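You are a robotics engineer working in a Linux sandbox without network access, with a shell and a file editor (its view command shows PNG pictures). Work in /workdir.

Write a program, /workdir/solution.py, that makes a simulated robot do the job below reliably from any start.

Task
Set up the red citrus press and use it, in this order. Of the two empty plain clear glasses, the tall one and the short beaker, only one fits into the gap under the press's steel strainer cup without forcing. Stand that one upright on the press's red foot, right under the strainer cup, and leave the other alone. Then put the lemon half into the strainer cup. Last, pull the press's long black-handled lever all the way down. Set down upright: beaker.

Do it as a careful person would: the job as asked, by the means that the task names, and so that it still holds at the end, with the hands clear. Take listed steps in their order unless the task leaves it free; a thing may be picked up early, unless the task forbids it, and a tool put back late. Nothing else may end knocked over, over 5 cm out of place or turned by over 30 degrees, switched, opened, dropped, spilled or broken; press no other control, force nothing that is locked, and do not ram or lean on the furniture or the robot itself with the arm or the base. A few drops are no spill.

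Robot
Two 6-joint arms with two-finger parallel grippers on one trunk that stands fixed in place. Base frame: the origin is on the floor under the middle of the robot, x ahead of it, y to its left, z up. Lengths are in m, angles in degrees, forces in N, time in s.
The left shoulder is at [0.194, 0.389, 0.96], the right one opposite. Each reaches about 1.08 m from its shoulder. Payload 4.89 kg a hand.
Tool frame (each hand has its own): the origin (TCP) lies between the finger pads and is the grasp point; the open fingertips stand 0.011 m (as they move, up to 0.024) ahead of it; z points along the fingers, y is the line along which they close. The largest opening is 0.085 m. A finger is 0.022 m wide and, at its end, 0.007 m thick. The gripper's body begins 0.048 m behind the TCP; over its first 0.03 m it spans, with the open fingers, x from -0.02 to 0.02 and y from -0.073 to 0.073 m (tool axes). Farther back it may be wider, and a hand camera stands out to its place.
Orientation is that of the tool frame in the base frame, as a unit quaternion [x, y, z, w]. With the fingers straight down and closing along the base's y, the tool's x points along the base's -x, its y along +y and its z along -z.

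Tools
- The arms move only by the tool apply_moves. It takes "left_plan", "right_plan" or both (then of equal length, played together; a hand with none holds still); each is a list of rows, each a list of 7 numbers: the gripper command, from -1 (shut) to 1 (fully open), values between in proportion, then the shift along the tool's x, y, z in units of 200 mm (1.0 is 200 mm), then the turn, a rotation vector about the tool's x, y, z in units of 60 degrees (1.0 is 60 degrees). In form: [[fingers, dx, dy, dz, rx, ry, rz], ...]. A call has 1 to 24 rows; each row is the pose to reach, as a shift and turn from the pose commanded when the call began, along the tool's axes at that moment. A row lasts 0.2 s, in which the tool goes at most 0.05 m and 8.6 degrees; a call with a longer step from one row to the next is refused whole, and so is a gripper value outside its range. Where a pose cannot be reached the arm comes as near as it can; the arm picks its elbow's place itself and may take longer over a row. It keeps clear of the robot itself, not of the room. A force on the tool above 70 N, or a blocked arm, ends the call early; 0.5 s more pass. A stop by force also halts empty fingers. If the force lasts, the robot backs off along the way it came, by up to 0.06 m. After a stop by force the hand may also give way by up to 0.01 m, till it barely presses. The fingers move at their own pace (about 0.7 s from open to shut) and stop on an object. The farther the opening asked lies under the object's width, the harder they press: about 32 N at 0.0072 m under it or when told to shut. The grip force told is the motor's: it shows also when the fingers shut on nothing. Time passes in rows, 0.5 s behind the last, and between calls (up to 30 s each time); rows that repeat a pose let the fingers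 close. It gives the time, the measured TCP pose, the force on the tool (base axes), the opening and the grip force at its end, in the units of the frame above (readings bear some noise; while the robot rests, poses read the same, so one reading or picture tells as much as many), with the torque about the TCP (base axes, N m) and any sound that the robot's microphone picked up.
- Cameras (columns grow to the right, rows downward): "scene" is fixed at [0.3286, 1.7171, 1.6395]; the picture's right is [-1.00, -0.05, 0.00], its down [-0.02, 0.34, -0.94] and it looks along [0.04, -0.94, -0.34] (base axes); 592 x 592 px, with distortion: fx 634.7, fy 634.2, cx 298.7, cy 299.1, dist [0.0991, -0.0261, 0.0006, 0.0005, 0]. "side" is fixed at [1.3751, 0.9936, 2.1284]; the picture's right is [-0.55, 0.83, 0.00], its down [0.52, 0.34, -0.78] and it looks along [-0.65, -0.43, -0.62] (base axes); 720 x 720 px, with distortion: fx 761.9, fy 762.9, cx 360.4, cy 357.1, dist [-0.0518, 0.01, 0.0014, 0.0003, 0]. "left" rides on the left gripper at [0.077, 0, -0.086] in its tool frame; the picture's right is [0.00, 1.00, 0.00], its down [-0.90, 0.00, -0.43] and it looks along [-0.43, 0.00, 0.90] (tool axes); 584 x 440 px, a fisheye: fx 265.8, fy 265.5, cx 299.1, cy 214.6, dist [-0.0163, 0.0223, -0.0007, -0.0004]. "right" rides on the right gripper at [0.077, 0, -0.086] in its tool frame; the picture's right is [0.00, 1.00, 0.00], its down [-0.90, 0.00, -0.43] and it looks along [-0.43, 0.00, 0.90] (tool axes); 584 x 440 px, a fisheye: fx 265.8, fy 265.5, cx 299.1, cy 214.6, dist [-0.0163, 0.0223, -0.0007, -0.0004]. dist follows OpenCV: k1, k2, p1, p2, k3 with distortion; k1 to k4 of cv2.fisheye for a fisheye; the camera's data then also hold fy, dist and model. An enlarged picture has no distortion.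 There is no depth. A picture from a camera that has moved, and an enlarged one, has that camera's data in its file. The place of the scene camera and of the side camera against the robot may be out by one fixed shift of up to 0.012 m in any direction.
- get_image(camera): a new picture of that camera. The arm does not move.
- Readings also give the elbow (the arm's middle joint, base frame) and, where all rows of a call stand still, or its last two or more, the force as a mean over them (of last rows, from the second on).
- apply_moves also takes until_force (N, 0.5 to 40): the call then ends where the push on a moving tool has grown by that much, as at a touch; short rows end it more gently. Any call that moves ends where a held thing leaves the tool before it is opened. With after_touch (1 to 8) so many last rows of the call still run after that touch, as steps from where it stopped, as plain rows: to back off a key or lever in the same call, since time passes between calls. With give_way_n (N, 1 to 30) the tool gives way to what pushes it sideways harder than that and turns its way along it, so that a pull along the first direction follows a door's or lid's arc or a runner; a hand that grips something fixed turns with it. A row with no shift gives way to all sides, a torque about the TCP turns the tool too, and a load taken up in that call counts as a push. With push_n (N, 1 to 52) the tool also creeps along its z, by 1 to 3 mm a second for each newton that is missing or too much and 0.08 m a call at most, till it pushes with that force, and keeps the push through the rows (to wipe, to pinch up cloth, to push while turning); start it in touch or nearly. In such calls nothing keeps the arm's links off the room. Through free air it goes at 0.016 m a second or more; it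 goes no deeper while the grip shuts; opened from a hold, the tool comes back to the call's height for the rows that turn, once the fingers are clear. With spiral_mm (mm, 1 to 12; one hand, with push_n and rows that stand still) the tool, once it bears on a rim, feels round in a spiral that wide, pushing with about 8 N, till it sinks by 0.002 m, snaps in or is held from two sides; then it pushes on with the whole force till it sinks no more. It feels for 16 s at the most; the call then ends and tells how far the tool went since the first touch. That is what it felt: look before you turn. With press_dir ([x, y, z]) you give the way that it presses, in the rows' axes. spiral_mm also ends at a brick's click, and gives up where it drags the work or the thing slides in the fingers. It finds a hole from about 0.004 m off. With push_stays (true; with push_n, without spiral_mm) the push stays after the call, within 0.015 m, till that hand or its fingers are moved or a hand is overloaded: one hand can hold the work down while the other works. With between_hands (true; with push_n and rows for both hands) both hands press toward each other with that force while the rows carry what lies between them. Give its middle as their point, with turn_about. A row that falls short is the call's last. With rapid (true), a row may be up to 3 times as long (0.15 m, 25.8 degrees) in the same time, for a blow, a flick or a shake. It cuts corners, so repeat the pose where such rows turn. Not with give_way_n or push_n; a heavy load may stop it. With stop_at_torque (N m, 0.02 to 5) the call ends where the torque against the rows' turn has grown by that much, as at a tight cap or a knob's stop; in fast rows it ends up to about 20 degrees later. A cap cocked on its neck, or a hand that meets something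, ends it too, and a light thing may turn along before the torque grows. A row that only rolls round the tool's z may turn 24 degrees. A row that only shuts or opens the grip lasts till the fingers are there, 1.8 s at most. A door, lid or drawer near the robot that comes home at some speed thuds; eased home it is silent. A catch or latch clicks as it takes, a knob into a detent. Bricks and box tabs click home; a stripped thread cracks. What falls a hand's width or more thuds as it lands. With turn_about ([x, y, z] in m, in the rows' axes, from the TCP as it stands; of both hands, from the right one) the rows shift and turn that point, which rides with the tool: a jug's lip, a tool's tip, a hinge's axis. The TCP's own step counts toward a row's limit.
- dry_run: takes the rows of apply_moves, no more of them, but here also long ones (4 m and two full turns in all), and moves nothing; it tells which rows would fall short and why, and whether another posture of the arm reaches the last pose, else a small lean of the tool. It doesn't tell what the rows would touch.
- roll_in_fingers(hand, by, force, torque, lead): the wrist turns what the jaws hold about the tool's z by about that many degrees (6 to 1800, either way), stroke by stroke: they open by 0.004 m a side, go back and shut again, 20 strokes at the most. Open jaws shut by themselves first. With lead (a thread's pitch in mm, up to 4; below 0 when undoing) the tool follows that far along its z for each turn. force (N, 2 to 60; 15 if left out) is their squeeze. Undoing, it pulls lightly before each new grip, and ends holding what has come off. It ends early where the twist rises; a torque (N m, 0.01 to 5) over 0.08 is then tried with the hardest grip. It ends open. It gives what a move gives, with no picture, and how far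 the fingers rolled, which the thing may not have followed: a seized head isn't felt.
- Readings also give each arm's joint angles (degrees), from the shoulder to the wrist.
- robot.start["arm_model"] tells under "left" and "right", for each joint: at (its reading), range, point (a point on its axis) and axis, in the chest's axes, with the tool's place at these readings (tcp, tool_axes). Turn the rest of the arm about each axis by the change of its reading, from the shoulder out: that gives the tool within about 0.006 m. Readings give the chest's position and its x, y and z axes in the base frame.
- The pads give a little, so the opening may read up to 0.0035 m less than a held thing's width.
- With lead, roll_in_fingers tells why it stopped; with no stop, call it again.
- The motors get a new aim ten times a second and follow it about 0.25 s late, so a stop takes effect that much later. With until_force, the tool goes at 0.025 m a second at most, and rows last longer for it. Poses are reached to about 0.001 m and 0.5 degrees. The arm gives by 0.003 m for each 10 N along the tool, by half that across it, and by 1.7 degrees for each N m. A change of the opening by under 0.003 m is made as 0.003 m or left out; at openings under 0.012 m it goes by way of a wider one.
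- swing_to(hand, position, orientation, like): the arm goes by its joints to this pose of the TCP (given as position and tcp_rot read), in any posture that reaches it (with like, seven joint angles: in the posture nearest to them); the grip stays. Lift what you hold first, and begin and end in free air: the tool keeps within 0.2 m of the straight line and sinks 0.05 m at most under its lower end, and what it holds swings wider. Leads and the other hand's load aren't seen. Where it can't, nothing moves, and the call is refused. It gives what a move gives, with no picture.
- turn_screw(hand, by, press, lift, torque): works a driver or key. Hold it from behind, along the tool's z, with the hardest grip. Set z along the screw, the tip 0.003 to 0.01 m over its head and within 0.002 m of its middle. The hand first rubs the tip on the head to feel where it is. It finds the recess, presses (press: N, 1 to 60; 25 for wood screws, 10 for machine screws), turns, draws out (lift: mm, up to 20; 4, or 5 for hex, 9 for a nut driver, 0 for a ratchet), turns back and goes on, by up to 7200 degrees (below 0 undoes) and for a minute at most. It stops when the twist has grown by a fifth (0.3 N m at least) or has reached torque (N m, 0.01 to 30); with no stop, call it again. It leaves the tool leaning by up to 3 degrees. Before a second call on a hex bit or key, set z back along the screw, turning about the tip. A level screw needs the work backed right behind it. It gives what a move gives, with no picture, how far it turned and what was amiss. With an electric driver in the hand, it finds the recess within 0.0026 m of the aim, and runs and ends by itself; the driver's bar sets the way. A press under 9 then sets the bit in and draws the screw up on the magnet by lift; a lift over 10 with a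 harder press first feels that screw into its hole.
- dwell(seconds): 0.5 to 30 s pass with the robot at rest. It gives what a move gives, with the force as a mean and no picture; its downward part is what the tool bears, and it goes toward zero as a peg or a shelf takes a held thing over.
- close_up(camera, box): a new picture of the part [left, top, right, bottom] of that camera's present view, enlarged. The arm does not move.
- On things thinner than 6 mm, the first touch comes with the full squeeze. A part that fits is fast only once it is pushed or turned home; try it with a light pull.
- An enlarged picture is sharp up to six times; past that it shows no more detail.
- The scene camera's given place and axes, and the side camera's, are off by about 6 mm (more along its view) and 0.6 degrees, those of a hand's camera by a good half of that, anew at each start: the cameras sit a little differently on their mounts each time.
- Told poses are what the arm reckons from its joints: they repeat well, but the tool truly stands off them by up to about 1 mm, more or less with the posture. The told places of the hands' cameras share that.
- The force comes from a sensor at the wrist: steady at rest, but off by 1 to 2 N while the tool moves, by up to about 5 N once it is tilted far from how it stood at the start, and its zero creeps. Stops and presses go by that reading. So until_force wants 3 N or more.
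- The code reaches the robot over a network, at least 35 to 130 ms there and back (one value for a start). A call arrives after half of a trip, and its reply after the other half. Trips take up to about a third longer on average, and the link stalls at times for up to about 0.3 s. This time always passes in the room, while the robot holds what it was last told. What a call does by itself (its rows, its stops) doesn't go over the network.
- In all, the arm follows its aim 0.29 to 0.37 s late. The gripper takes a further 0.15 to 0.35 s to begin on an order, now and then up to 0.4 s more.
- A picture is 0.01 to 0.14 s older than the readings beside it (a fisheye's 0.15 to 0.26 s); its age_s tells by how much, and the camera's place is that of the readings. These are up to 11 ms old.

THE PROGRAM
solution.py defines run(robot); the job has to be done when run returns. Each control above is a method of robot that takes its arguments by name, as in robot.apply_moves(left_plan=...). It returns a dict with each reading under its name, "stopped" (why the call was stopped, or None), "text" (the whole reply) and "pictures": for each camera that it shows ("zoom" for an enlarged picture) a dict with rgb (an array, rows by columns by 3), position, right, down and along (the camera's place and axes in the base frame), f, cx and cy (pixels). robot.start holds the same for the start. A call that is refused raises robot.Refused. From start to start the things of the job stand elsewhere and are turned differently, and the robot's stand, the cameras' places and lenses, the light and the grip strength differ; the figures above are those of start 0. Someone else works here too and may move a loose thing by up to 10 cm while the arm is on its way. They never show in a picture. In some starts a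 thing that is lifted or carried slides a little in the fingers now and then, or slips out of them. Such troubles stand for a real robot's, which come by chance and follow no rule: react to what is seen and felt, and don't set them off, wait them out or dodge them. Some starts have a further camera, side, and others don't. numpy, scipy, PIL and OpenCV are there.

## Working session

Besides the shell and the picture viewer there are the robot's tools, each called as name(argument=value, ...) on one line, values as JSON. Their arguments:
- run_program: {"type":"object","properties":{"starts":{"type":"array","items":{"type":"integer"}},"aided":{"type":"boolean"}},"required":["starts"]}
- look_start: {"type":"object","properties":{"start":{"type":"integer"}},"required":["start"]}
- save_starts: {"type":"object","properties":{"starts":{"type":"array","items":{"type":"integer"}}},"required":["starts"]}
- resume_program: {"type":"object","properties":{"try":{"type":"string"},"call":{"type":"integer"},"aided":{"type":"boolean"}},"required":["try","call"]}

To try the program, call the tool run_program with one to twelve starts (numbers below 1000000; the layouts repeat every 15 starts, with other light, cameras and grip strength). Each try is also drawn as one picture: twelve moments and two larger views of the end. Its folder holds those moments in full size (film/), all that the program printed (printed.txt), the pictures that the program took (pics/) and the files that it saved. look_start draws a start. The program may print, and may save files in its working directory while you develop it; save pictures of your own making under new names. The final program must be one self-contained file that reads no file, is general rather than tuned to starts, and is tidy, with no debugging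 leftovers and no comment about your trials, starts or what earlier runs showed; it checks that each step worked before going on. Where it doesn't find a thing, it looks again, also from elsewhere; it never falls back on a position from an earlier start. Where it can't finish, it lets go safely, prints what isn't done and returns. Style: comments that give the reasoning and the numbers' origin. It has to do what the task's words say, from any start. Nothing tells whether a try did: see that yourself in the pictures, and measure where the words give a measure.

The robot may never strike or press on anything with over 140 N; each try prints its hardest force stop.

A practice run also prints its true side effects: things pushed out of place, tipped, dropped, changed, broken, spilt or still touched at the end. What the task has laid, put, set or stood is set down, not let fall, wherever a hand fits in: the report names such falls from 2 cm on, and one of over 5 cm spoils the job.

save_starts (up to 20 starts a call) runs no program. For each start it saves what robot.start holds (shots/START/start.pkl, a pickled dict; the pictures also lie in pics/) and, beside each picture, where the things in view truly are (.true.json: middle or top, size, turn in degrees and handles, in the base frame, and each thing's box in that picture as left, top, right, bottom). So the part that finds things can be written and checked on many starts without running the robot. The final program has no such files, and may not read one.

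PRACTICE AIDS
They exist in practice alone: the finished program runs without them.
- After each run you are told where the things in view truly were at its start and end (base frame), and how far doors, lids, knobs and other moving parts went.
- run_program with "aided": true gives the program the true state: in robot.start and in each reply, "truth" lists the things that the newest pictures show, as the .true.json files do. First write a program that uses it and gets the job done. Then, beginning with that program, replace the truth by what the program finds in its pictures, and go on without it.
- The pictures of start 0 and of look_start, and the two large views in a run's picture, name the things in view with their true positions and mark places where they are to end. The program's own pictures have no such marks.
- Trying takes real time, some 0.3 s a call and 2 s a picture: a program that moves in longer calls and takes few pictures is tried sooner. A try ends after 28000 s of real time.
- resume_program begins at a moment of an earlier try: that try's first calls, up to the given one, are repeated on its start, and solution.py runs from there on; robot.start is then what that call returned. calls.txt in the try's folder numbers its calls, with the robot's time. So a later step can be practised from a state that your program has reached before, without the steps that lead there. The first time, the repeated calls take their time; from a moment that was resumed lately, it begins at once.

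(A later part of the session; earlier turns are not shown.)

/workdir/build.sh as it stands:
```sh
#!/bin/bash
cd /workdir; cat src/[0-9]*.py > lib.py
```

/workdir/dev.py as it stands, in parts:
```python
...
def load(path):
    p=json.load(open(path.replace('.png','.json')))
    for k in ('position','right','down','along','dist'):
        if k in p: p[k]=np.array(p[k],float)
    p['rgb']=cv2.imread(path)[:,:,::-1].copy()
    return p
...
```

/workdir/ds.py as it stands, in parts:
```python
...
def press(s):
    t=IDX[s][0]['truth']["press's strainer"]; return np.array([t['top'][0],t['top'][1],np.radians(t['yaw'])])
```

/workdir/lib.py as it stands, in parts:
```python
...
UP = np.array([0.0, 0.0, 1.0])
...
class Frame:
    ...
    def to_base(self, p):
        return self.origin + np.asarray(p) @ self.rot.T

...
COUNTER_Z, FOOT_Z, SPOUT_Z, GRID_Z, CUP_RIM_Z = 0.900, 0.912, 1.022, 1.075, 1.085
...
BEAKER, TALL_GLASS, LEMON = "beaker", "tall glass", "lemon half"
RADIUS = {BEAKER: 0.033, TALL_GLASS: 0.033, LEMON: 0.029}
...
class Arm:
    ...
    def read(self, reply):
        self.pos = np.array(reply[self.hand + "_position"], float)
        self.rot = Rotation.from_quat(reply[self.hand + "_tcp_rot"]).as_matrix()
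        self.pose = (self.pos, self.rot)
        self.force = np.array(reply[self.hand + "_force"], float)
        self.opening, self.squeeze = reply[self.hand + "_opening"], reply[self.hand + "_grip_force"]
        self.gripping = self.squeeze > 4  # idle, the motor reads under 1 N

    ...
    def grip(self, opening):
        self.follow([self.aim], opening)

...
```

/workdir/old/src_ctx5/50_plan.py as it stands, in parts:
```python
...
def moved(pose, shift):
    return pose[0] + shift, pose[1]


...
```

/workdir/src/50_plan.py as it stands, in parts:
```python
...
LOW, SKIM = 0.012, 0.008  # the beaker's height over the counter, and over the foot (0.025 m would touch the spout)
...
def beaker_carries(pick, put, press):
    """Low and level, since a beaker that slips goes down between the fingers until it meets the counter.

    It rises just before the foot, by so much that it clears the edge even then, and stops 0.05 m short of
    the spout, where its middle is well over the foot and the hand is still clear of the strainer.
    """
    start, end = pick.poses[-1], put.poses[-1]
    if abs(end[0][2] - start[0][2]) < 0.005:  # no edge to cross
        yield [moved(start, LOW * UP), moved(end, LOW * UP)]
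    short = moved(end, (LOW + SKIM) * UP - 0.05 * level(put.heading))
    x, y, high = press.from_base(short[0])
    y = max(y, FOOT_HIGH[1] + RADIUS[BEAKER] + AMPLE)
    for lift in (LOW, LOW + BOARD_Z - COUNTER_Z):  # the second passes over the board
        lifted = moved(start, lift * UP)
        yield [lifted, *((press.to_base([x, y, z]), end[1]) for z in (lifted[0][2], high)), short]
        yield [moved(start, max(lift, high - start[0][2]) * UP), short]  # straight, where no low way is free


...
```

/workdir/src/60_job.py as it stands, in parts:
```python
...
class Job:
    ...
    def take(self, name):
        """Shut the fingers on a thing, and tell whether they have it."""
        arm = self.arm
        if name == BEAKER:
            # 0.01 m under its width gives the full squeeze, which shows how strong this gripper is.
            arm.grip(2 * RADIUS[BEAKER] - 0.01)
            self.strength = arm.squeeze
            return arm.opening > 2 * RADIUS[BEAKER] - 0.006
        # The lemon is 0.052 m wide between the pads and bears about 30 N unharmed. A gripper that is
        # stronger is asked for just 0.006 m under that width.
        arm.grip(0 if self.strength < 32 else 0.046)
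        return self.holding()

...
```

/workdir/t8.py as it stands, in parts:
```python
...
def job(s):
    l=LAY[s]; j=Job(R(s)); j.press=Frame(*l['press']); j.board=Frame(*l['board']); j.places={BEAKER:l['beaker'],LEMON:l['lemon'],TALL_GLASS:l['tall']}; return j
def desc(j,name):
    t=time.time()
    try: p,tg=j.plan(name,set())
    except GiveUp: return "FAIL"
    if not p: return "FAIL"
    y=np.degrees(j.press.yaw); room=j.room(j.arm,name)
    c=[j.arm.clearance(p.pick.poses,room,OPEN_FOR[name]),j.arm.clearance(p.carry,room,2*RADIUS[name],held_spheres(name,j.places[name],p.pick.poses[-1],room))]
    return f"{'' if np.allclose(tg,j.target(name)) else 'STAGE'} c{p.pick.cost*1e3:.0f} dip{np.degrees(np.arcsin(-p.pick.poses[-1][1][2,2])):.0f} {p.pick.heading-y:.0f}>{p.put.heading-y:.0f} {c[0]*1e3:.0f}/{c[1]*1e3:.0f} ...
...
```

```bash
cd /workdir; cat spy.py; python3 - <<'E'
import json
J=json.load(open('runs/038_start45005/log.json'))
print(len(J), J[5].keys())
print(J[5])
E
grep -n "" runs/038_start45005/log.txt | sed -n 20,140p | cut -c1-200
```

```text
import json, sys, numpy as np
class Spy:
    """Development wrapper: logs every call with the truth to log.json / log.txt."""
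    def __init__(s,robot):
        s.r=robot; s.start=robot.start; s.Refused=robot.Refused; s.n=0; s.log=[]; s.th={t['name']:t for t in robot.start.get('truth',[])}; s.tag=''
        s.out=open('log.txt','w',buffering=1); s.read={}
    def say(s,*a): print(*a,file=s.out)
    def __getattr__(s,name):
        def f(**kw):
            try: r=getattr(s.r,name)(**kw)
            except s.Refused as e: s.say('REFUSED',name,e); raise
            s.n+=1
            for t in r.get('truth',[]): s.th[t['name']]=t
            s.read={**s.read,**{k:v for k,v in r.items() if k.startswith(('left_','right_','clock'))}}
            fr=sys._getframe(1); names=[]
            while fr and fr.f_code.co_name!='run': names.append(fr.f_code.co_name); fr=fr.f_back
            tag='/'.join(n for n in names[::-1] if not n.startswith('<'))
            s.log.append(dict(n=s.n,call=name,tag=s.tag or tag,cam=kw.get('camera'),truth={k:dict(v) for k,v in s.th.items()},read=s.read,stopped=r['stopped']))
            json.dump(s.log,open('log.json','w'))
            if name=='apply_moves':
                h='left' if 'left_plan' in kw else 'right'
                heard=[l for l in r['text'].split('\n') if 'heard' in l]
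                s.say(s.n,r['clock'],tag,h[0],r[h+'_position'],'F',r[h+'_force'],'o',r[h+'_opening'],r[h+'_grip_force'],(r['stopped'] or '')[:130],heard or '',
                      *[(n[:5],*s.th[n]['centre'],s.th[n].get('tilt')) for n in('juice beaker','lemon half') if n in s.th],s.th.get('press lever',{}).get('now',''))
            return r
        return f
256 dict_keys(['n', 'call', 'tag', 'cam', 'truth', 'read', 'stopped'])
{'n': 6, 'call': 'get_image', 'tag': 'measure_press/measure_press/look/picture', 'cam': 'left', 'truth': {'juice beaker': {'name': 'juice beaker', 'centre': [0.852, 0.072, 0.943], 'size': [0.068, 0.066, 0.085], 'yaw': 65.0, 'tilt': 0, 'foot_top_z': [0.9, 0.985]}, 'foot of the press': {'name': 'foot of the press', 'top': [0.7, -0.04, 0.912], 'size': [0.09, 0.09], 'yaw': 0.0}, 'lemon half': {'name': 'lemon half', 'centre': [0.786, 0.334, 0.94], 'size': [0.058, 0.058, 0.036], 'yaw': -60.0, 'tilt': 0, 'foot_top_z': [0.922, 0.958]}, "press's strainer": {'name': "press's strainer", 'top': [0.7, -0.04, 1.075], 'size': [0.072, 0.072], 'yaw': 0.0}, 'press lever': {'name': 'press lever', 'centre': [0.7, -0.151, 1.298], 'handles': [[0.7, -0.179, 1.411]], 'moves': 'turns', 'axis': [1.0, 0.0, 0.0], 'pivot': [0.7, -0.13, 1.135], 'now': 100.0, 'shut_open': [100.0, 0.0]}, 'syrup pump': {'name': 'syrup pump', 'centre': [0.865, -0.051, 1.094], 'handles': [[0.865, -0.07, 1.105]], 'moves': 'slides', 'axis': [0.0, 0.0, -1.0], 'now': -0.0, 'shut_open': [0.0, 0.013]}, 'lid': {'name': 'lid', 'centre': [0.99, -0.04, 1.066], 'size': [0.031, 0.031, 0.02], 'yaw': 170.0, 'tilt': 0, 'foot_top_z': [1.056, 1.076]}, 'sugar syrup bottle': {'name': 'sugar syrup bottle', 'centre': [0.865, -0.07, 0.981], 'size': [0.09, 0.09, 0.162], 'yaw': 180.0, 'tilt': 0, 'foot_top_z': [0.9, 1.062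]}}, 'read': {'clock': 4.5, 'left_position': [0.6916, 0.1618, 1.2998], 'left_tcp_rot': [0.003, 0.997, 0.0, 0.074], 'left_force': [-0.7, -0.2, -0.4], 'left_torque': [0.02, -0.11, -0.01], 'left_opening': 0.0852, 'left_grip_force': 0.0, 'left_joint angles': [11.5, 26.7, 0.0, 35.1, 70.1, 91.6, 11.1], 'left_elbow': [0.2457, 0.3748, 1.34], 'right_position': [0.5127, -0.2821, 1.2298], 'right_tcp_rot': [0.0, 1.0, 0.0, 0.0], 'right_force': [0.1, 0.4, -0.2], 'right_torque': [-0.06, 0.02, 0.0], 'right_opening': 0.0852, 'right_grip_force': 0.1, 'right_joint angles': [0.5, -3.8, 0.0, 80.9, 77.1, 90.0, 0.5], 'right_elbow': [0.032, -0.413, 1.3841], 'left_mean force': [-0.81, -0.22, -0.24], 'right_mean force': [0.23, 0.26, 0.03]}, 'stopped': None}
20:48 55.4 bring/move/move/carry/follow l [0.6914, 0.0139, 0.9795] F [1.4, -2.7, -1.2] o 0.0656 36.8   ('juice', 0.692, 0.009, 0.964, 1) ('lemon', 0.786, 0.334, 0.94, 0) 100.0
21:49 57.4 bring/move/move/carry/set_down/set_down/touch_down/follow l [0.6912, 0.0136, 0.9703] F [1.6, -2.8, 0.5] o 0.0656 36.9 stopped in row 7 (left hand): the force on the tool changed by as much 
22:   # LOST beaker
23:50 59.0 bring/move/move/carry/set_down/set_down/leave_here/escape/escape/grip/follow l [0.6912, 0.0136, 0.9703] F [1.4, -3.1, 0.1] o 0.0852 0.0   ('juice', 0.691, 0.009, 0.955, 0) ('lemon', 0.786, 
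24:51 62.6 bring/move/move/carry/set_down/set_down/leave_here/escape/escape/follow l [0.6884, 0.0286, 1.1101] F [1.8, -2.5, 0.0] o 0.0852 0.0   ('juice', 0.691, 0.009, 0.955, 0) ('lemon', 0.786, 0.334
25:   # move True
26:   # plan beaker (-100, -100, 4) [ 0.7008 -0.0395  0.912 ]
27:52 66.1 bring/move/move/travel/follow l [0.6946, 0.028, 1.1104] F [0.6, -0.5, -0.1] o 0.0852 0.0   ('juice', 0.691, 0.009, 0.955, 0) ('lemon', 0.786, 0.334, 0.94, 0) 100.0
28:54 67.8 bring/move/move/follow l [0.6949, 0.0279, 1.0347] F [0.6, -0.4, 0.0] o 0.0852 0.2   ('juice', 0.691, 0.009, 0.955, 0) ('lemon', 0.786, 0.334, 0.94, 0) 100.0
29:   # spot beaker [0.693  0.0105 0.912 ] 0.696
30:58 73.3 bring/move/move/follow l [0.6934, 0.0146, 0.9603] F [1.7, -2.3, 0.7] o 0.0852 0.0   ('juice', 0.691, 0.009, 0.955, 0) ('lemon', 0.786, 0.334, 0.94, 0) 100.0
31:59 75.5 bring/move/move/take/grip/follow l [0.6934, 0.0147, 0.9605] F [1.6, -2.3, 0.8] o 0.0652 37.8   ('juice', 0.692, 0.008, 0.955, 0) ('lemon', 0.786, 0.334, 0.94, 0) 100.0
32:60 76.7 bring/move/move/carry/follow l [0.6938, 0.0142, 0.9716] F [1.9, -2.0, -1.2] o 0.0652 38.0   ('juice', 0.692, 0.008, 0.966, 0) ('lemon', 0.786, 0.334, 0.94, 0) 100.0
33:61 78.5 bring/move/move/carry/follow l [0.7099, 0.0733, 0.9717] F [1.7, -2.9, -0.4] o 0.0656 41.0   ('juice', 0.709, 0.067, 0.959, 0) ('lemon', 0.786, 0.334, 0.94, 0) 100.0
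34:62 79.5 bring/move/move/carry/follow l [0.7104, 0.0739, 0.9801] F [1.8, -2.2, -0.6] o 0.0656 40.6   ('juice', 0.709, 0.068, 0.967, 1) ('lemon', 0.786, 0.334, 0.94, 0) 100.0
35:63 82.7 bring/move/move/carry/follow l [0.7104, 0.0137, 0.9804] F [1.6, -2.2, -0.7] o 0.0656 41.0   ('juice', 0.709, 0.008, 0.968, 0) ('lemon', 0.786, 0.334, 0.94, 0) 100.0
36:64 84.9 bring/move/move/carry/set_down/set_down/touch_down/follow l [0.7107, 0.0134, 0.9673] F [2.0, -2.1, 1.0] o 0.0656 40.4 stopped in row 8 (left hand): the force on the tool changed by as much 
37:   # LOST beaker
38:65 86.5 bring/move/move/carry/set_down/set_down/leave_here/escape/escape/grip/follow l [0.7106, 0.0134, 0.9673] F [1.5, -2.4, 0.6] o 0.0852 0.1   ('juice', 0.709, 0.007, 0.955, 0) ('lemon', 0.786, 
39:66 90.1 bring/move/move/carry/set_down/set_down/leave_here/escape/escape/follow l [0.7128, 0.0288, 1.1095] F [1.6, -2.3, 0.2] o 0.0852 0.2   ('juice', 0.709, 0.007, 0.955, 0) ('lemon', 0.786, 0.334
40:   # move True
41:   # plan beaker (-120, -120, 4) [ 0.7008 -0.0395  0.912 ]
42:67 93.6 bring/move/move/travel/follow l [0.7196, 0.0269, 1.1098] F [0.7, -0.1, 0.2] o 0.0852 0.0   ('juice', 0.709, 0.007, 0.955, 0) ('lemon', 0.786, 0.334, 0.94, 0) 100.0
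43:69 95.3 bring/move/move/follow l [0.7191, 0.026, 1.0353] F [0.7, 0.0, 0.0] o 0.0852 0.0   ('juice', 0.709, 0.007, 0.955, 0) ('lemon', 0.786, 0.334, 0.94, 0) 100.0
44:   # spot beaker [0.7118 0.0084 0.912 ] 0.635
45:73 100.8 bring/move/move/follow l [0.713, 0.0124, 0.96] F [2.1, -1.7, 1.3] o 0.0852 0.0   ('juice', 0.709, 0.007, 0.955, 0) ('lemon', 0.786, 0.334, 0.94, 0) 100.0
46:74 103.0 bring/move/move/take/grip/follow l [0.7131, 0.0125, 0.9601] F [1.9, -1.6, 1.2] o 0.0648 33.9   ('juice', 0.71, 0.007, 0.955, 0) ('lemon', 0.786, 0.334, 0.94, 0) 100.0
47:75 104.2 bring/move/move/carry/follow l [0.7131, 0.0123, 0.9718] F [2.3, -1.9, -0.3] o 0.0648 34.4   ('juice', 0.71, 0.007, 0.966, 0) ('lemon', 0.786, 0.334, 0.94, 0) 100.0
48:76 106.0 bring/move/move/carry/follow l [0.7279, 0.0736, 0.9716] F [1.8, -1.8, -0.4] o 0.0652 36.5   ('juice', 0.724, 0.068, 0.954, 2) ('lemon', 0.786, 0.334, 0.94, 0) 100.0
49:77 107.0 bring/move/move/carry/follow l [0.7277, 0.0734, 0.9796] F [1.8, -1.7, -0.8] o 0.0652 36.6   ('juice', 0.724, 0.068, 0.962, 2) ('lemon', 0.786, 0.334, 0.94, 0) 100.0
50:78 110.5 bring/move/move/carry/follow l [0.7273, 0.0072, 0.9801] F [1.8, -1.4, -0.2] o 0.0652 36.6   ('juice', 0.723, 0.002, 0.963, 2) ('lemon', 0.786, 0.334, 0.94, 0) 100.0
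51:79 112.2 bring/move/move/carry/set_down/set_down/touch_down/follow l [0.7275, 0.0068, 0.973] F [2.0, -1.7, 1.6] o 0.0652 36.1 stopped in row 5 (left hand): the force on the tool changed by as much 
52:   # LOST beaker
53:80 113.5 bring/move/move/carry/set_down/set_down/leave_here/escape/escape/grip/follow l [0.7275, 0.0068, 0.973] F [1.9, -1.8, 1.2] o 0.0852 0.1   ('juice', 0.724, 0.002, 0.955, 0) ('lemon', 0.786, 
54:81 117.2 bring/move/move/carry/set_down/set_down/leave_here/escape/escape/follow l [0.7355, 0.0206, 1.1097] F [2.0, -2.0, 0.5] o 0.0852 0.1   ('juice', 0.724, 0.002, 0.955, 0) ('lemon', 0.786, 0.33
55:   # move True
56:   # plan beaker (-120, -120, 4) [ 0.7008 -0.0395  0.912 ]
57:82 120.7 bring/move/move/travel/follow l [0.7359, 0.0202, 1.1102] F [0.1, -0.3, 0.0] o 0.0852 0.1   ('juice', 0.724, 0.002, 0.955, 0) ('lemon', 0.786, 0.334, 0.94, 0) 100.0
58:84 122.4 bring/move/move/follow l [0.7351, 0.0199, 1.0352] F [0.4, 0.1, 0.5] o 0.0852 0.1   ('juice', 0.724, 0.002, 0.955, 0) ('lemon', 0.786, 0.334, 0.94, 0) 100.0
59:   # spot beaker [0.7259 0.002  0.912 ] 0.659
60:88 127.9 bring/move/move/follow l [0.7276, 0.0058, 0.9602] F [2.4, -1.5, 1.1] o 0.0852 0.1   ('juice', 0.724, 0.002, 0.955, 0) ('lemon', 0.786, 0.334, 0.94, 0) 100.0
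61:89 129.9 bring/move/move/take/grip/follow l [0.7277, 0.006, 0.9604] F [1.9, -1.5, 3.9] o 0.064 33.7   ('juice', 0.725, 0.001, 0.955, 0) ('lemon', 0.786, 0.334, 0.94, 0) 100.0
62:90 131.2 bring/move/move/carry/follow l [0.7277, 0.0061, 0.9724] F [2.2, -1.5, -0.5] o 0.064 33.4   ('juice', 0.725, 0.001, 0.966, 0) ('lemon', 0.786, 0.334, 0.94, 0) 100.0
63:91 132.9 bring/move/move/carry/follow l [0.7277, 0.0741, 0.9723] F [2.4, -1.9, -0.4] o 0.0648 36.9   ('juice', 0.724, 0.069, 0.955, 0) ('lemon', 0.786, 0.334, 0.94, 0) 100.0
64:92 133.9 bring/move/move/carry/follow l [0.7277, 0.0738, 0.9803] F [2.1, -1.6, -1.0] o 0.0648 37.2   ('juice', 0.724, 0.069, 0.963, 0) ('lemon', 0.786, 0.334, 0.94, 0) 100.0
65:93 137.4 bring/move/move/carry/follow l [0.7276, 0.0078, 0.9798] F [2.3, -1.5, -0.3] o 0.0648 37.0   ('juice', 0.724, 0.003, 0.963, 0) ('lemon', 0.786, 0.334, 0.94, 0) 100.0
66:94 139.4 bring/move/move/carry/set_down/set_down/touch_down/follow l [0.7277, 0.0078, 0.9719] F [1.7, -1.6, 1.7] o 0.0648 36.6 stopped in row 6 (left hand): the force on the tool changed by as much
67:   # LOST beaker
68:95 140.8 bring/move/move/carry/set_down/set_down/leave_here/escape/escape/grip/follow l [0.7276, 0.0078, 0.9718] F [2.2, -1.9, 0.9] o 0.0852 0.1   ('juice', 0.724, 0.003, 0.955, 0) ('lemon', 0.786,
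69:96 144.4 bring/move/move/carry/set_down/set_down/leave_here/escape/escape/follow l [0.7361, 0.021, 1.1094] F [2.1, -1.9, 0.6] o 0.0852 0.0   ('juice', 0.724, 0.003, 0.955, 0) ('lemon', 0.786, 0.334
70:   # move True
71:   # plan beaker (-120, -120, 4) [ 0.7008 -0.0395  0.912 ]
72:97 147.8 bring/move/move/travel/follow l [0.737, 0.0205, 1.1101] F [0.2, -0.1, 0.1] o 0.0852 0.0   ('juice', 0.724, 0.003, 0.955, 0) ('lemon', 0.786, 0.334, 0.94, 0) 100.0
73:99 149.6 bring/move/move/follow l [0.7361, 0.0207, 1.0354] F [0.3, 0.2, 0.1] o 0.0852 0.0   ('juice', 0.724, 0.003, 0.955, 0) ('lemon', 0.786, 0.334, 0.94, 0) 100.0
74:   # spot beaker [0.7261 0.003  0.912 ] 0.661
75:103 155.1 bring/move/move/follow l [0.7281, 0.0062, 0.9596] F [2.2, -1.4, 1.0] o 0.0852 0.0   ('juice', 0.724, 0.003, 0.955, 0) ('lemon', 0.786, 0.334, 0.94, 0) 100.0
76:104 157.3 bring/move/move/take/grip/follow l [0.7282, 0.0063, 0.9598] F [2.0, -1.4, 1.0] o 0.0636 29.5   ('juice', 0.725, 0.001, 0.955, 0) ('lemon', 0.786, 0.334, 0.94, 0) 100.0
77:105 158.5 bring/move/move/carry/follow l [0.7281, 0.006, 0.9721] F [2.0, -1.4, -0.2] o 0.0636 30.3   ('juice', 0.725, 0.001, 0.967, 0) ('lemon', 0.786, 0.334, 0.94, 0) 100.0
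78:106 160.3 bring/move/move/carry/follow l [0.7278, 0.0733, 0.9727] F [1.7, -2.0, 0.0] o 0.0648 33.6   ('juice', 0.727, 0.073, 0.955, 11) ('lemon', 0.786, 0.334, 0.94, 0) 100.0
79:107 161.3 bring/move/move/carry/follow l [0.7281, 0.0741, 0.9802] F [1.8, -1.8, -0.8] o 0.0648 34.3   ('juice', 0.728, 0.074, 0.962, 11) ('lemon', 0.786, 0.334, 0.94, 0) 100.0
80:108 164.7 bring/move/move/carry/follow l [0.7274, 0.0072, 0.9802] F [2.0, -1.7, 1.1] o 0.0652 36.6   ('juice', 0.725, 0.004, 0.956, 2) ('lemon', 0.786, 0.334, 0.94, 0) 100.0
81:109 165.9 bring/move/move/carry/set_down/set_down/touch_down/follow l [0.7279, 0.0069, 0.9801] F [2.0, -1.7, 1.4] o 0.0652 36.7 stopped in row 2 (left hand): the force on the tool changed by as muc
82:   # LOST beaker
83:110 167.3 bring/move/move/carry/set_down/set_down/leave_here/escape/escape/grip/follow l [0.7279, 0.0069, 0.9802] F [1.9, -1.5, 0.8] o 0.0852 0.0   ('juice', 0.726, 0.003, 0.955, 0) ('lemon', 0.786
84:111 170.7 bring/move/move/carry/set_down/set_down/leave_here/escape/escape/follow l [0.7354, 0.0198, 1.1095] F [2.0, -1.9, 0.3] o 0.0852 0.1   ('juice', 0.726, 0.003, 0.955, 0) ('lemon', 0.786, 0.3
85:   # move True
86:   # plan beaker (-120, -120, 4) [ 0.7008 -0.0395  0.912 ]
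87:112 174.0 bring/move/move/travel/follow l [0.7357, 0.0197, 1.1103] F [0.5, -0.5, -0.4] o 0.0852 0.1   ('juice', 0.726, 0.003, 0.955, 0) ('lemon', 0.786, 0.334, 0.94, 0) 100.0
88:114 175.8 bring/move/move/follow l [0.7356, 0.0198, 1.0347] F [0.2, -0.1, 0.1] o 0.0852 0.1   ('juice', 0.726, 0.003, 0.955, 0) ('lemon', 0.786, 0.334, 0.94, 0) 100.0
89:   # spot beaker [0.7278 0.0047 0.912 ] 0.624
90:118 181.3 bring/move/move/follow l [0.7293, 0.0088, 0.96] F [2.1, -2.0, 1.0] o 0.0852 0.0   ('juice', 0.726, 0.003, 0.955, 0) ('lemon', 0.786, 0.334, 0.94, 0) 100.0
91:119 183.6 bring/move/move/take/grip/follow l [0.7293, 0.0087, 0.9601] F [2.4, -2.1, 1.3] o 0.0636 25.8   ('juice', 0.726, 0.003, 0.955, 0) ('lemon', 0.786, 0.334, 0.94, 0) 100.0
92:120 184.8 bring/move/move/carry/follow l [0.729, 0.0087, 0.9715] F [1.8, -1.9, -0.5] o 0.0636 26.3   ('juice', 0.726, 0.003, 0.966, 0) ('lemon', 0.786, 0.334, 0.94, 0) 100.0
93:121 187.2 bring/move/move/carry/follow l [0.728, 0.0736, 0.9726] F [1.9, -2.0, -0.3] o 0.0644 39.6   ('juice', 0.725, 0.07, 0.957, 3) ('lemon', 0.786, 0.334, 0.94, 0) 100.0
94:122 188.2 bring/move/move/carry/follow l [0.7278, 0.0736, 0.9799] F [1.7, -1.6, -0.5] o 0.0644 40.2   ('juice', 0.725, 0.07, 0.964, 3) ('lemon', 0.786, 0.334, 0.94, 0) 100.0
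95:123 191.7 bring/move/move/carry/follow l [0.7282, 0.0074, 0.9804] F [1.9, -1.6, 1.0] o 0.0652 43.0   ('juice', 0.728, 0.009, 0.959, 10) ('lemon', 0.786, 0.334, 0.94, 0) 100.0
96:124 192.8 bring/move/move/carry/set_down/set_down/touch_down/follow l [0.7283, 0.0074, 0.9804] F [1.8, -1.8, 1.4] o 0.0652 42.4 stopped in row 2 (left hand): the force on the tool changed by as muc
97:   # LOST beaker
98:125 194.4 bring/move/move/carry/set_down/set_down/leave_here/escape/escape/grip/follow l [0.7282, 0.0074, 0.9805] F [1.8, -1.8, 1.0] o 0.0852 0.0   ('juice', 0.731, 0.01, 0.955, 0) ('lemon', 0.786,
99:126 197.8 bring/move/move/carry/set_down/set_down/leave_here/escape/escape/follow l [0.7353, 0.0203, 1.1094] F [1.8, -1.7, 0.3] o 0.0852 0.1   ('juice', 0.731, 0.01, 0.955, 0) ('lemon', 0.786, 0.33
100:   # move True
101:   # plan beaker (-120, -120, 4) [ 0.7008 -0.0395  0.912 ]
102:127 201.2 bring/move/move/travel/follow l [0.7356, 0.0205, 1.1098] F [0.2, -0.3, 0.2] o 0.0852 0.0   ('juice', 0.731, 0.01, 0.955, 0) ('lemon', 0.786, 0.334, 0.94, 0) 100.0
103:129 202.9 bring/move/move/follow l [0.7353, 0.0202, 1.0349] F [0.3, -0.1, 0.2] o 0.0852 0.0   ('juice', 0.731, 0.01, 0.955, 0) ('lemon', 0.786, 0.334, 0.94, 0) 100.0
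104:   # spot beaker [0.732  0.0099 0.912 ] 0.653
105:133 205.7 bring/move/move/follow l [0.7352, 0.0204, 1.1101] F [0.6, -0.4, -0.3] o 0.0852 0.1   ('juice', 0.731, 0.01, 0.955, 0) ('lemon', 0.786, 0.334, 0.94, 0) 100.0
106:   # move True
107:   # plan beaker (-120, -120, 4) [ 0.7008 -0.0395  0.912 ]
108:134 207.8 bring/move/move/travel/follow l [0.7407, 0.027, 1.1102] F [0.2, -0.5, -0.2] o 0.0852 0.0   ('juice', 0.731, 0.01, 0.955, 0) ('lemon', 0.786, 0.334, 0.94, 0) 100.0
109:136 209.6 bring/move/move/follow l [0.7412, 0.0265, 1.0356] F [0.4, 0.2, 0.3] o 0.0852 0.1   ('juice', 0.731, 0.01, 0.955, 0) ('lemon', 0.786, 0.334, 0.94, 0) 100.0
110:   # spot beaker [0.7325 0.0108 0.912 ] 0.664
111:140 215.1 bring/move/move/follow l [0.7338, 0.0143, 0.9598] F [2.0, -1.6, 1.0] o 0.0852 0.1   ('juice', 0.731, 0.01, 0.955, 0) ('lemon', 0.786, 0.334, 0.94, 0) 100.0
112:141 217.2 bring/move/move/take/grip/follow l [0.7338, 0.0144, 0.9599] F [1.8, -2.0, 1.0] o 0.0636 29.5   ('juice', 0.731, 0.009, 0.955, 0) ('lemon', 0.786, 0.334, 0.94, 0) 100.0
113:142 218.4 bring/move/move/carry/follow l [0.734, 0.0141, 0.9716] F [1.8, -1.8, -0.2] o 0.0636 29.5   ('juice', 0.731, 0.009, 0.966, 0) ('lemon', 0.786, 0.334, 0.94, 0) 100.0
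114:143 220.2 bring/move/move/carry/follow l [0.7272, 0.0734, 0.9721] F [1.9, -1.8, -0.4] o 0.0644 32.4   ('juice', 0.725, 0.07, 0.956, 3) ('lemon', 0.786, 0.334, 0.94, 0) 100.0
115:144 221.2 bring/move/move/carry/follow l [0.7272, 0.0731, 0.9799] F [1.8, -1.7, -0.9] o 0.0644 34.2   ('juice', 0.725, 0.069, 0.963, 3) ('lemon', 0.786, 0.334, 0.94, 0) 100.0
116:145 224.7 bring/move/move/carry/follow l [0.7276, 0.0075, 0.9795] F [2.0, -2.0, -0.6] o 0.0644 32.0   ('juice', 0.726, 0.004, 0.967, 0) ('lemon', 0.786, 0.334, 0.94, 0) 100.0
117:146 226.9 bring/move/move/carry/set_down/set_down/touch_down/follow l [0.7277, 0.0072, 0.9675] F [2.0, -1.5, 1.4] o 0.0644 32.5 stopped in row 8 (left hand): the force on the tool changed by as mu
118:   # LOST beaker
119:147 228.5 bring/move/move/carry/set_down/set_down/leave_here/escape/escape/grip/follow l [0.7277, 0.0072, 0.9675] F [1.8, -1.5, 0.9] o 0.0852 0.2   ('juice', 0.726, 0.004, 0.955, 0) ('lemon', 0.78
120:148 232.1 bring/move/move/carry/set_down/set_down/leave_here/escape/escape/follow l [0.7347, 0.0197, 1.1099] F [2.0, -1.8, 0.3] o 0.0852 0.1   ('juice', 0.726, 0.004, 0.955, 0) ('lemon', 0.786, 0.
121:   # move True
122:   # plan beaker (-120, -120, 4) [ 0.7008 -0.0395  0.912 ]
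123:149 235.5 bring/move/move/travel/follow l [0.7352, 0.0198, 1.1099] F [0.3, -0.1, -0.1] o 0.0852 0.2   ('juice', 0.726, 0.004, 0.955, 0) ('lemon', 0.786, 0.334, 0.94, 0) 100.0
124:151 237.3 bring/move/move/follow l [0.7347, 0.0198, 1.0347] F [0.7, -0.3, 0.0] o 0.0852 0.0   ('juice', 0.726, 0.004, 0.955, 0) ('lemon', 0.786, 0.334, 0.94, 0) 100.0
125:   # spot beaker [0.7276 0.0049 0.912 ] 0.684
126:155 242.8 bring/move/move/follow l [0.7295, 0.0085, 0.9603] F [1.7, -1.8, 1.1] o 0.0852 0.0   ('juice', 0.726, 0.004, 0.955, 0) ('lemon', 0.786, 0.334, 0.94, 0) 100.0
127:156 245.1 bring/move/move/take/grip/follow l [0.7296, 0.0086, 0.9605] F [1.6, -1.8, 1.1] o 0.0636 25.5   ('juice', 0.726, 0.003, 0.955, 0) ('lemon', 0.786, 0.334, 0.94, 0) 100.0
128:157 246.3 bring/move/move/carry/follow l [0.7293, 0.0084, 0.9722] F [1.6, -1.9, -0.4] o 0.0636 25.6   ('juice', 0.726, 0.003, 0.966, 0) ('lemon', 0.786, 0.334, 0.94, 0) 100.0
129:158 248.1 bring/move/move/carry/follow l [0.7282, 0.0735, 0.9726] F [1.8, -1.8, -0.7] o 0.0636 25.5   ('juice', 0.725, 0.068, 0.967, 0) ('lemon', 0.786, 0.334, 0.94, 0) 100.0
130:159 249.1 bring/move/move/carry/follow l [0.7282, 0.0736, 0.9799] F [2.2, -1.8, -0.7] o 0.0636 26.0   ('juice', 0.725, 0.068, 0.974, 0) ('lemon', 0.786, 0.334, 0.94, 0) 100.0
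131:160 252.6 bring/move/move/carry/follow l [0.7273, 0.0073, 0.9799] F [1.6, -1.5, -0.6] o 0.0636 25.5   ('juice', 0.724, 0.002, 0.974, 0) ('lemon', 0.786, 0.334, 0.94, 0) 100.0
132:161 255.4 bring/move/move/carry/set_down/set_down/touch_down/follow l [0.7274, 0.0073, 0.9604] F [2.3, -1.7, 1.9] o 0.0636 25.9 stopped in row 11 (left hand): the force on the tool changed by as m
133:162 258.1 bring/move/move/carry/set_down/set_down/follow l [0.7027, -0.0361, 0.9687] F [2.1, -1.5, -0.3] o 0.0636 26.0   ('juice', 0.699, -0.041, 0.963, 0) ('lemon', 0.786, 0.334, 0.94, 0) 100.0
134:163 259.8 bring/move/move/carry/set_down/set_down/touch_down/follow l [0.7023, -0.0361, 0.9603] F [1.7, -1.7, 1.4] o 0.0636 26.1 stopped in row 6 (left hand): the force on the tool changed by as m
135:164 261.4 bring/move/move/carry/set_down/set_down/grip/follow l [0.7023, -0.0361, 0.9603] F [1.7, -1.5, 0.6] o 0.0852 0.0   ('juice', 0.699, -0.041, 0.955, 0) ('lemon', 0.786, 0.334, 0.94, 0) 100.
136:165 263.2 bring/move/move/carry/set_down/set_down/withdraw/follow l [0.7327, 0.0154, 0.9661] F [2.0, -1.8, 0.5] o 0.0852 0.0   ('juice', 0.699, -0.041, 0.955, 0) ('lemon', 0.786, 0.334, 0.94, 0) 1
137:166 266.0 bring/move/move/carry/set_down/set_down/withdraw/follow l [0.7375, 0.0246, 1.11] F [0.3, 0.1, -0.4] o 0.0852 0.2   ('juice', 0.699, -0.041, 0.955, 0) ('lemon', 0.786, 0.334, 0.94, 0) 100
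138:167 268.5 bring/move/move/check/look/travel/follow l [0.6776, 0.0244, 1.0984] F [0.2, -1.3, -0.7] o 0.0852 0.0   ('juice', 0.699, -0.041, 0.955, 0) ('lemon', 0.786, 0.334, 0.94, 0) 100.0
139:   # spot beaker [ 0.7002 -0.0408  0.912 ] 0.595
140:   # move True
```

```bash
cd /workdir; cat > t27.py <<'E'
import glob,json,numpy as np,re
rows=[]
for d in sorted(glob.glob('runs/0[23]*_start*')):
    try: J=json.load(open(d+'/log.json'))
    except Exception: continue
    S=max(max(r['read'].get(h+'_grip_force',0) for h in('left','right')) for r in J)
    lev=[max(r['read'].get(h+'_grip_force',0) for h in('left','right')) for r in J if 'work_lever' in r['tag']]
    out=[];b=[]
    for i,r in enumerate(J):
        if r['tag'].endswith('take/grip/follow'):
            h=max(('left','right'),key=lambda h:r['read'][h+'_grip_force'])
            o,f,z=r['read'][h+'_opening'],r['read'][h+'_grip_force'],r['read'][h+'_position'][2]
            j=i;m=f
            while j+1<len(J) and J[j+1]['read'][h+'_grip_force']>4: j+=1; m=max(m,J[j]['read'][h+'_grip_force'])
            (b if o>0.06 else out).append((o,f,m,'cup' if z>1.05 else ''))
    rows.append((np.median(lev) if lev else -1,d[5:],b,out))
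for S,d,b,out in sorted(rows):
    if S>30: print('%.0f'%S,d,'B',*['%.1f/%.0f'%(1e3*o,f) for o,f,m,c in b[:3]],'L',*['%s%.1f/%.0f/%.0f'%(c,1e3*o,f,m) for o,f,m,c in out])
E
python3 t27.py
```

```text
31 035_start27006 B 64.8/30 L 51.9/30/30
31 037_start45007 B 64.9/30 L 51.3/28/28 cup51.7/30/30
32 026_start3012 B 64.8/32 64.4/31 L 52.4/32/32 52.4/30/31
32 033_start18005 B 64.6/32 64.6/32 L 51.8/31/31
32 024_start21 B 64.8/31 L 52.2/30/30
32 024_start23 B 64.7/31 L 52.1/32/32
32 026_start1507 B 65.1/26 64.0/25 64.9/28 L 51.2/28/29
32 028_start1507 B 65.1/26 64.0/25 64.0/25 L 50.0/29/29
33 026_start7503 B 64.3/32 L 51.8/30/30
33 035_start27005 B 85.2/0 64.3/32 L 51.1/31/32
34 020_start14 B 66.0/30 63.6/26 L 52.4/33/34
34 024_start19 B 63.6/33 L 52.0/30/30 52.0/31/31
35 033_start21012 B 64.8/34 64.8/34 L 52.1/22/22
35 036_start30002 B 64.8/34 L 52.3/19/19 50.4/13/18 52.3/20/20
35 021_start11 B 64.4/34 L 52.4/32/32
35 031_start204 B 64.6/34 L 52.8/21/21 52.8/20/20
35 024_start18 B 64.0/31 L 50.4/34/34
35 037_start43503 B 64.8/28 L 50.8/33/34 cup47.5/32/34 cup47.3/34/34
36 024_start26 B 64.3/35 L 52.0/33/33
36 024_start27 B 63.6/22 L 50.8/35/35
36 038_start43508 B 64.7/32 L 52.8/20/20 cup49.5/9/16
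36 035_start27001 B 63.6/35 L 52.4/31/32
37 024_start15 B 64.4/36 L 52.4/21/23
37 036_start39013 B 64.8/36 L 52.4/22/23 52.4/24/24
37 024_start52 B 65.6/31 64.8/36 L 52.0/21/21
38 026_start6005 B 64.7/37 64.4/37 L 52.5/23/24
38 021_start1 B 64.1/37 L 52.8/22/22
39 026_start3004 B 63.6/38 64.0/38 L 52.8/30/30
39 031_start209 B 65.6/32 63.6/31 L 49.9/36/36
39 036_start36000 B 64.0/38 64.5/38 L 52.0/24/25 48.9/14/22
39 037_start36000 B 64.0/39 L 51.5/24/24 49.9/21/22 51.5/24/25
40 036_start31503 B 64.9/39 L 51.2/22/24 50.0/21/21 51.2/24/25
40 037_start45011 B 64.5/32 L 50.0/37/38
40 038_start45009 B 63.7/24 L 49.0/35/36 cup50.0/36/36
40 036_start37512 B 63.2/39 L 51.2/34/34 50.4/20/21
40 038_start45011 B 64.5/32 L 52.4/23/23 cup51.6/19/20
41 038_start40506 B 64.8/40 63.6/40 L 52.4/24/25 52.4/24/26
41 026_start4502 B 64.8/40 63.5/32 L 52.7/27/28
41 021_start2 B 64.7/40 L 52.0/35/36
41 033_start19511 B 64.4/36 64.8/40 L 52.8/24/24
42 037_start42004 B 63.6/41 L 52.8/25/25 cup50.4/15/16
42 037_start43501 B 63.9/40 L 51.3/24/26 cup50.7/25/26
42 034_start24002 B 63.6/41 64.4/42 L 51.6/26/26
42 035_start27000 B 64.4/41 64.7/42 L 52.1/24/26
42 035_start27007 B 65.7/34 63.6/41 L 50.7/22/22
43 021_start8 B 64.8/42 L 52.4/26/26
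43 038_start45005 B 64.8/34 65.2/38 64.8/34 L 48.4/37/37 cup48.4/42/43
43 031_start211 B 64.0/34 L 52.6/25/25
44 024_start17 B 64.7/43 L 52.4/32/33
44 038_start43514 B 66.0/38 63.6/35 L 52.4/25/26 cup51.2/24/24
44 035_start27003 B 85.3/0 64.0/34 L 51.5/21/21
44 022_start20 B 64.9/43 L 52.1/25/26
```

```bash
cd /workdir; cat t22.py; cat t8.py
```

```text
from t8 import *
from collections import Counter
from multiprocessing import Pool
def f(it):
    rng=np.random.default_rng(it); s=it%15; j=job(s); name={'b':BEAKER,'l':LEMON}[sys.argv[1]]; p0=p=j.places[name]; d=level(rng.uniform(0,360))
    if name==LEMON: j.places[BEAKER]=j.target(BEAKER)
    for r in np.arange(0,rng.uniform(.05,.1),.002):
        q=p0+r*d; u=j.press.from_base(q); T=j.things(name)
        if name==BEAKER and not(T(q+.06*UP)>.029 and BOARD(j.board.from_base(q+.01*UP))>.033 and FIXTURES['foot'](u+.005*UP)>.033 and u[0]>-.09 and FIXTURES['mat'](u+.005*UP)>.033): break
        if name==LEMON and not(BOARD(j.board.from_base(q-.011*UP))<-.005 and T(q+.04*UP)>.023): break
        p=q
    j.places[name]=p; d=desc(j,name); w=d.split(' ')
    return 'FAIL' if d=='FAIL' else ' '.join(w[:3]),s,j.press.from_base(p)
if __name__=='__main__':
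    with Pool(2) as p: R=p.map(f,range(int(sys.argv[2])),4)
    print(sorted(Counter(r[0] for r in R).items()))
    print([(s,np.round(1e3*u[:2]).astype(int).tolist()) for k,s,u in R if k=='FAIL'])
import pickle, time, sys
from lib import *
LAY=pickle.load(open('lay.pkl','rb'))
class R:
    def __init__(s,k): s.start=pickle.load(open(f'shots/{k}/start.pkl','rb'))
def job(s):
    l=LAY[s]; j=Job(R(s)); j.press=Frame(*l['press']); j.board=Frame(*l['board']); j.places={BEAKER:l['beaker'],LEMON:l['lemon'],TALL_GLASS:l['tall']}; return j
def desc(j,name):
    t=time.time()
    try: p,tg=j.plan(name,set())
    except GiveUp: return "FAIL"
    if not p: return "FAIL"
    y=np.degrees(j.press.yaw); room=j.room(j.arm,name)
    c=[j.arm.clearance(p.pick.poses,room,OPEN_FOR[name]),j.arm.clearance(p.carry,room,2*RADIUS[name],held_spheres(name,j.places[name],p.pick.poses[-1],room))]
    return f"{'' if np.allclose(tg,j.target(name)) else 'STAGE'} c{p.pick.cost*1e3:.0f} dip{np.degrees(np.arcsin(-p.pick.poses[-1][1][2,2])):.0f} {p.pick.heading-y:.0f}>{p.put.heading-y:.0f} {c[0]*1e3:.0f}/{c[1]*1e3:.0f} n{len(p.carry)} {time.time()-t:.1f}s"
if __name__=='__main__':
  for s in range(15):
    j=job(s); a=desc(j,BEAKER); j.places[BEAKER]=j.target(BEAKER); b=desc(j,LEMON); j.places[LEMON]=j.target(LEMON)
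    print(s,a,'|',b,'|',[(a.hand[0],tuple(st)) for a,st in j.plan_lever()[:4]],flush=True)
```

```bash
cd /workdir; cp -r src old/src_ctx8; python3 - <<'E'
import re
p='src/50_plan.py'; s=open(p).read()
s=s.replace('''    if abs(end[0][2] - start[0][2]) < 0.005:  # no edge to cross
        yield [moved(start, LOW * UP), moved(end, LOW * UP)]
''','''    if abs(end[0][2] - start[0][2]) < 0.005:  # with no edge to cross, it only has to skim along
        yield from ([moved(start, lift * UP), moved(end, lift * UP)] for lift in (SKIM, LOW))
        return
''')
open(p,'w').write(s)
p='src/60_job.py'; s=open(p).read()
s=s.replace('''            # 0.01 m under its width gives the full squeeze, which shows how strong this gripper is.
            arm.grip(2 * RADIUS[BEAKER] - 0.01)
            self.strength = arm.squeeze
''','''            # 0.02 m under its width is sure to give the full squeeze, which shows how strong this gripper is.
            arm.grip(2 * RADIUS[BEAKER] - 0.02)
            self.strength = max(self.strength, arm.squeeze)
''')
s=s.replace("arm.grip(0 if self.strength < 32 else 0.046)","arm.grip(0 if 0 < self.strength < 32 else 0.046)")
open(p,'w').write(s)
E
./build.sh
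cat > t28.py <<'E'
from t8 import *
from collections import Counter
from multiprocessing import Pool
def f(it):
    rng=np.random.default_rng(it); s=it%15; j=job(s)
    u=np.array([rng.uniform(-.055,.055),rng.uniform(-.015,.065),FOOT_Z])
    j.places[BEAKER]=j.press.to_base(u); d=desc(j,BEAKER); w=d.split(' ')
    return 'FAIL' if d=='FAIL' else ' '.join(w[:3]+w[-2:-1]),s,u
if __name__=='__main__':
    with Pool(2) as p: R=p.map(f,range(int(sys.argv[1])),4)
    print(sorted(Counter(r[0] for r in R).items()))
    print([(s,k[:5],np.round(1e3*u[:2]).astype(int).tolist()) for k,s,u in R if k[:5] in('FAIL','STAGE')])
E
nproc; time python3 t28.py 90; time python3 t22.py b 150
```

```text
2
[(' c0 dip32 n2', 52), (' c2 dip32 n2', 5), (' c4 dip32 n2', 33)]
[]
[(' c0 dip32', 122), (' c2 dip32', 2), (' c4 dip32', 9), (' c5 dip32', 1), ('STAGE c0 dip55', 6), ('STAGE c2 dip55', 3), ('STAGE c4 dip43', 1), ('STAGE c4 dip55', 1), ('STAGE c5 dip55', 5)]
[]
real	0m54.545s
user	1m45.779s
sys	0m0.396s

real	1m58.907s
user	3m51.622s
sys	0m0.505s
```

```bash
cd /workdir
cp devsol.py solution.py; echo ok
```

```text
ok
```

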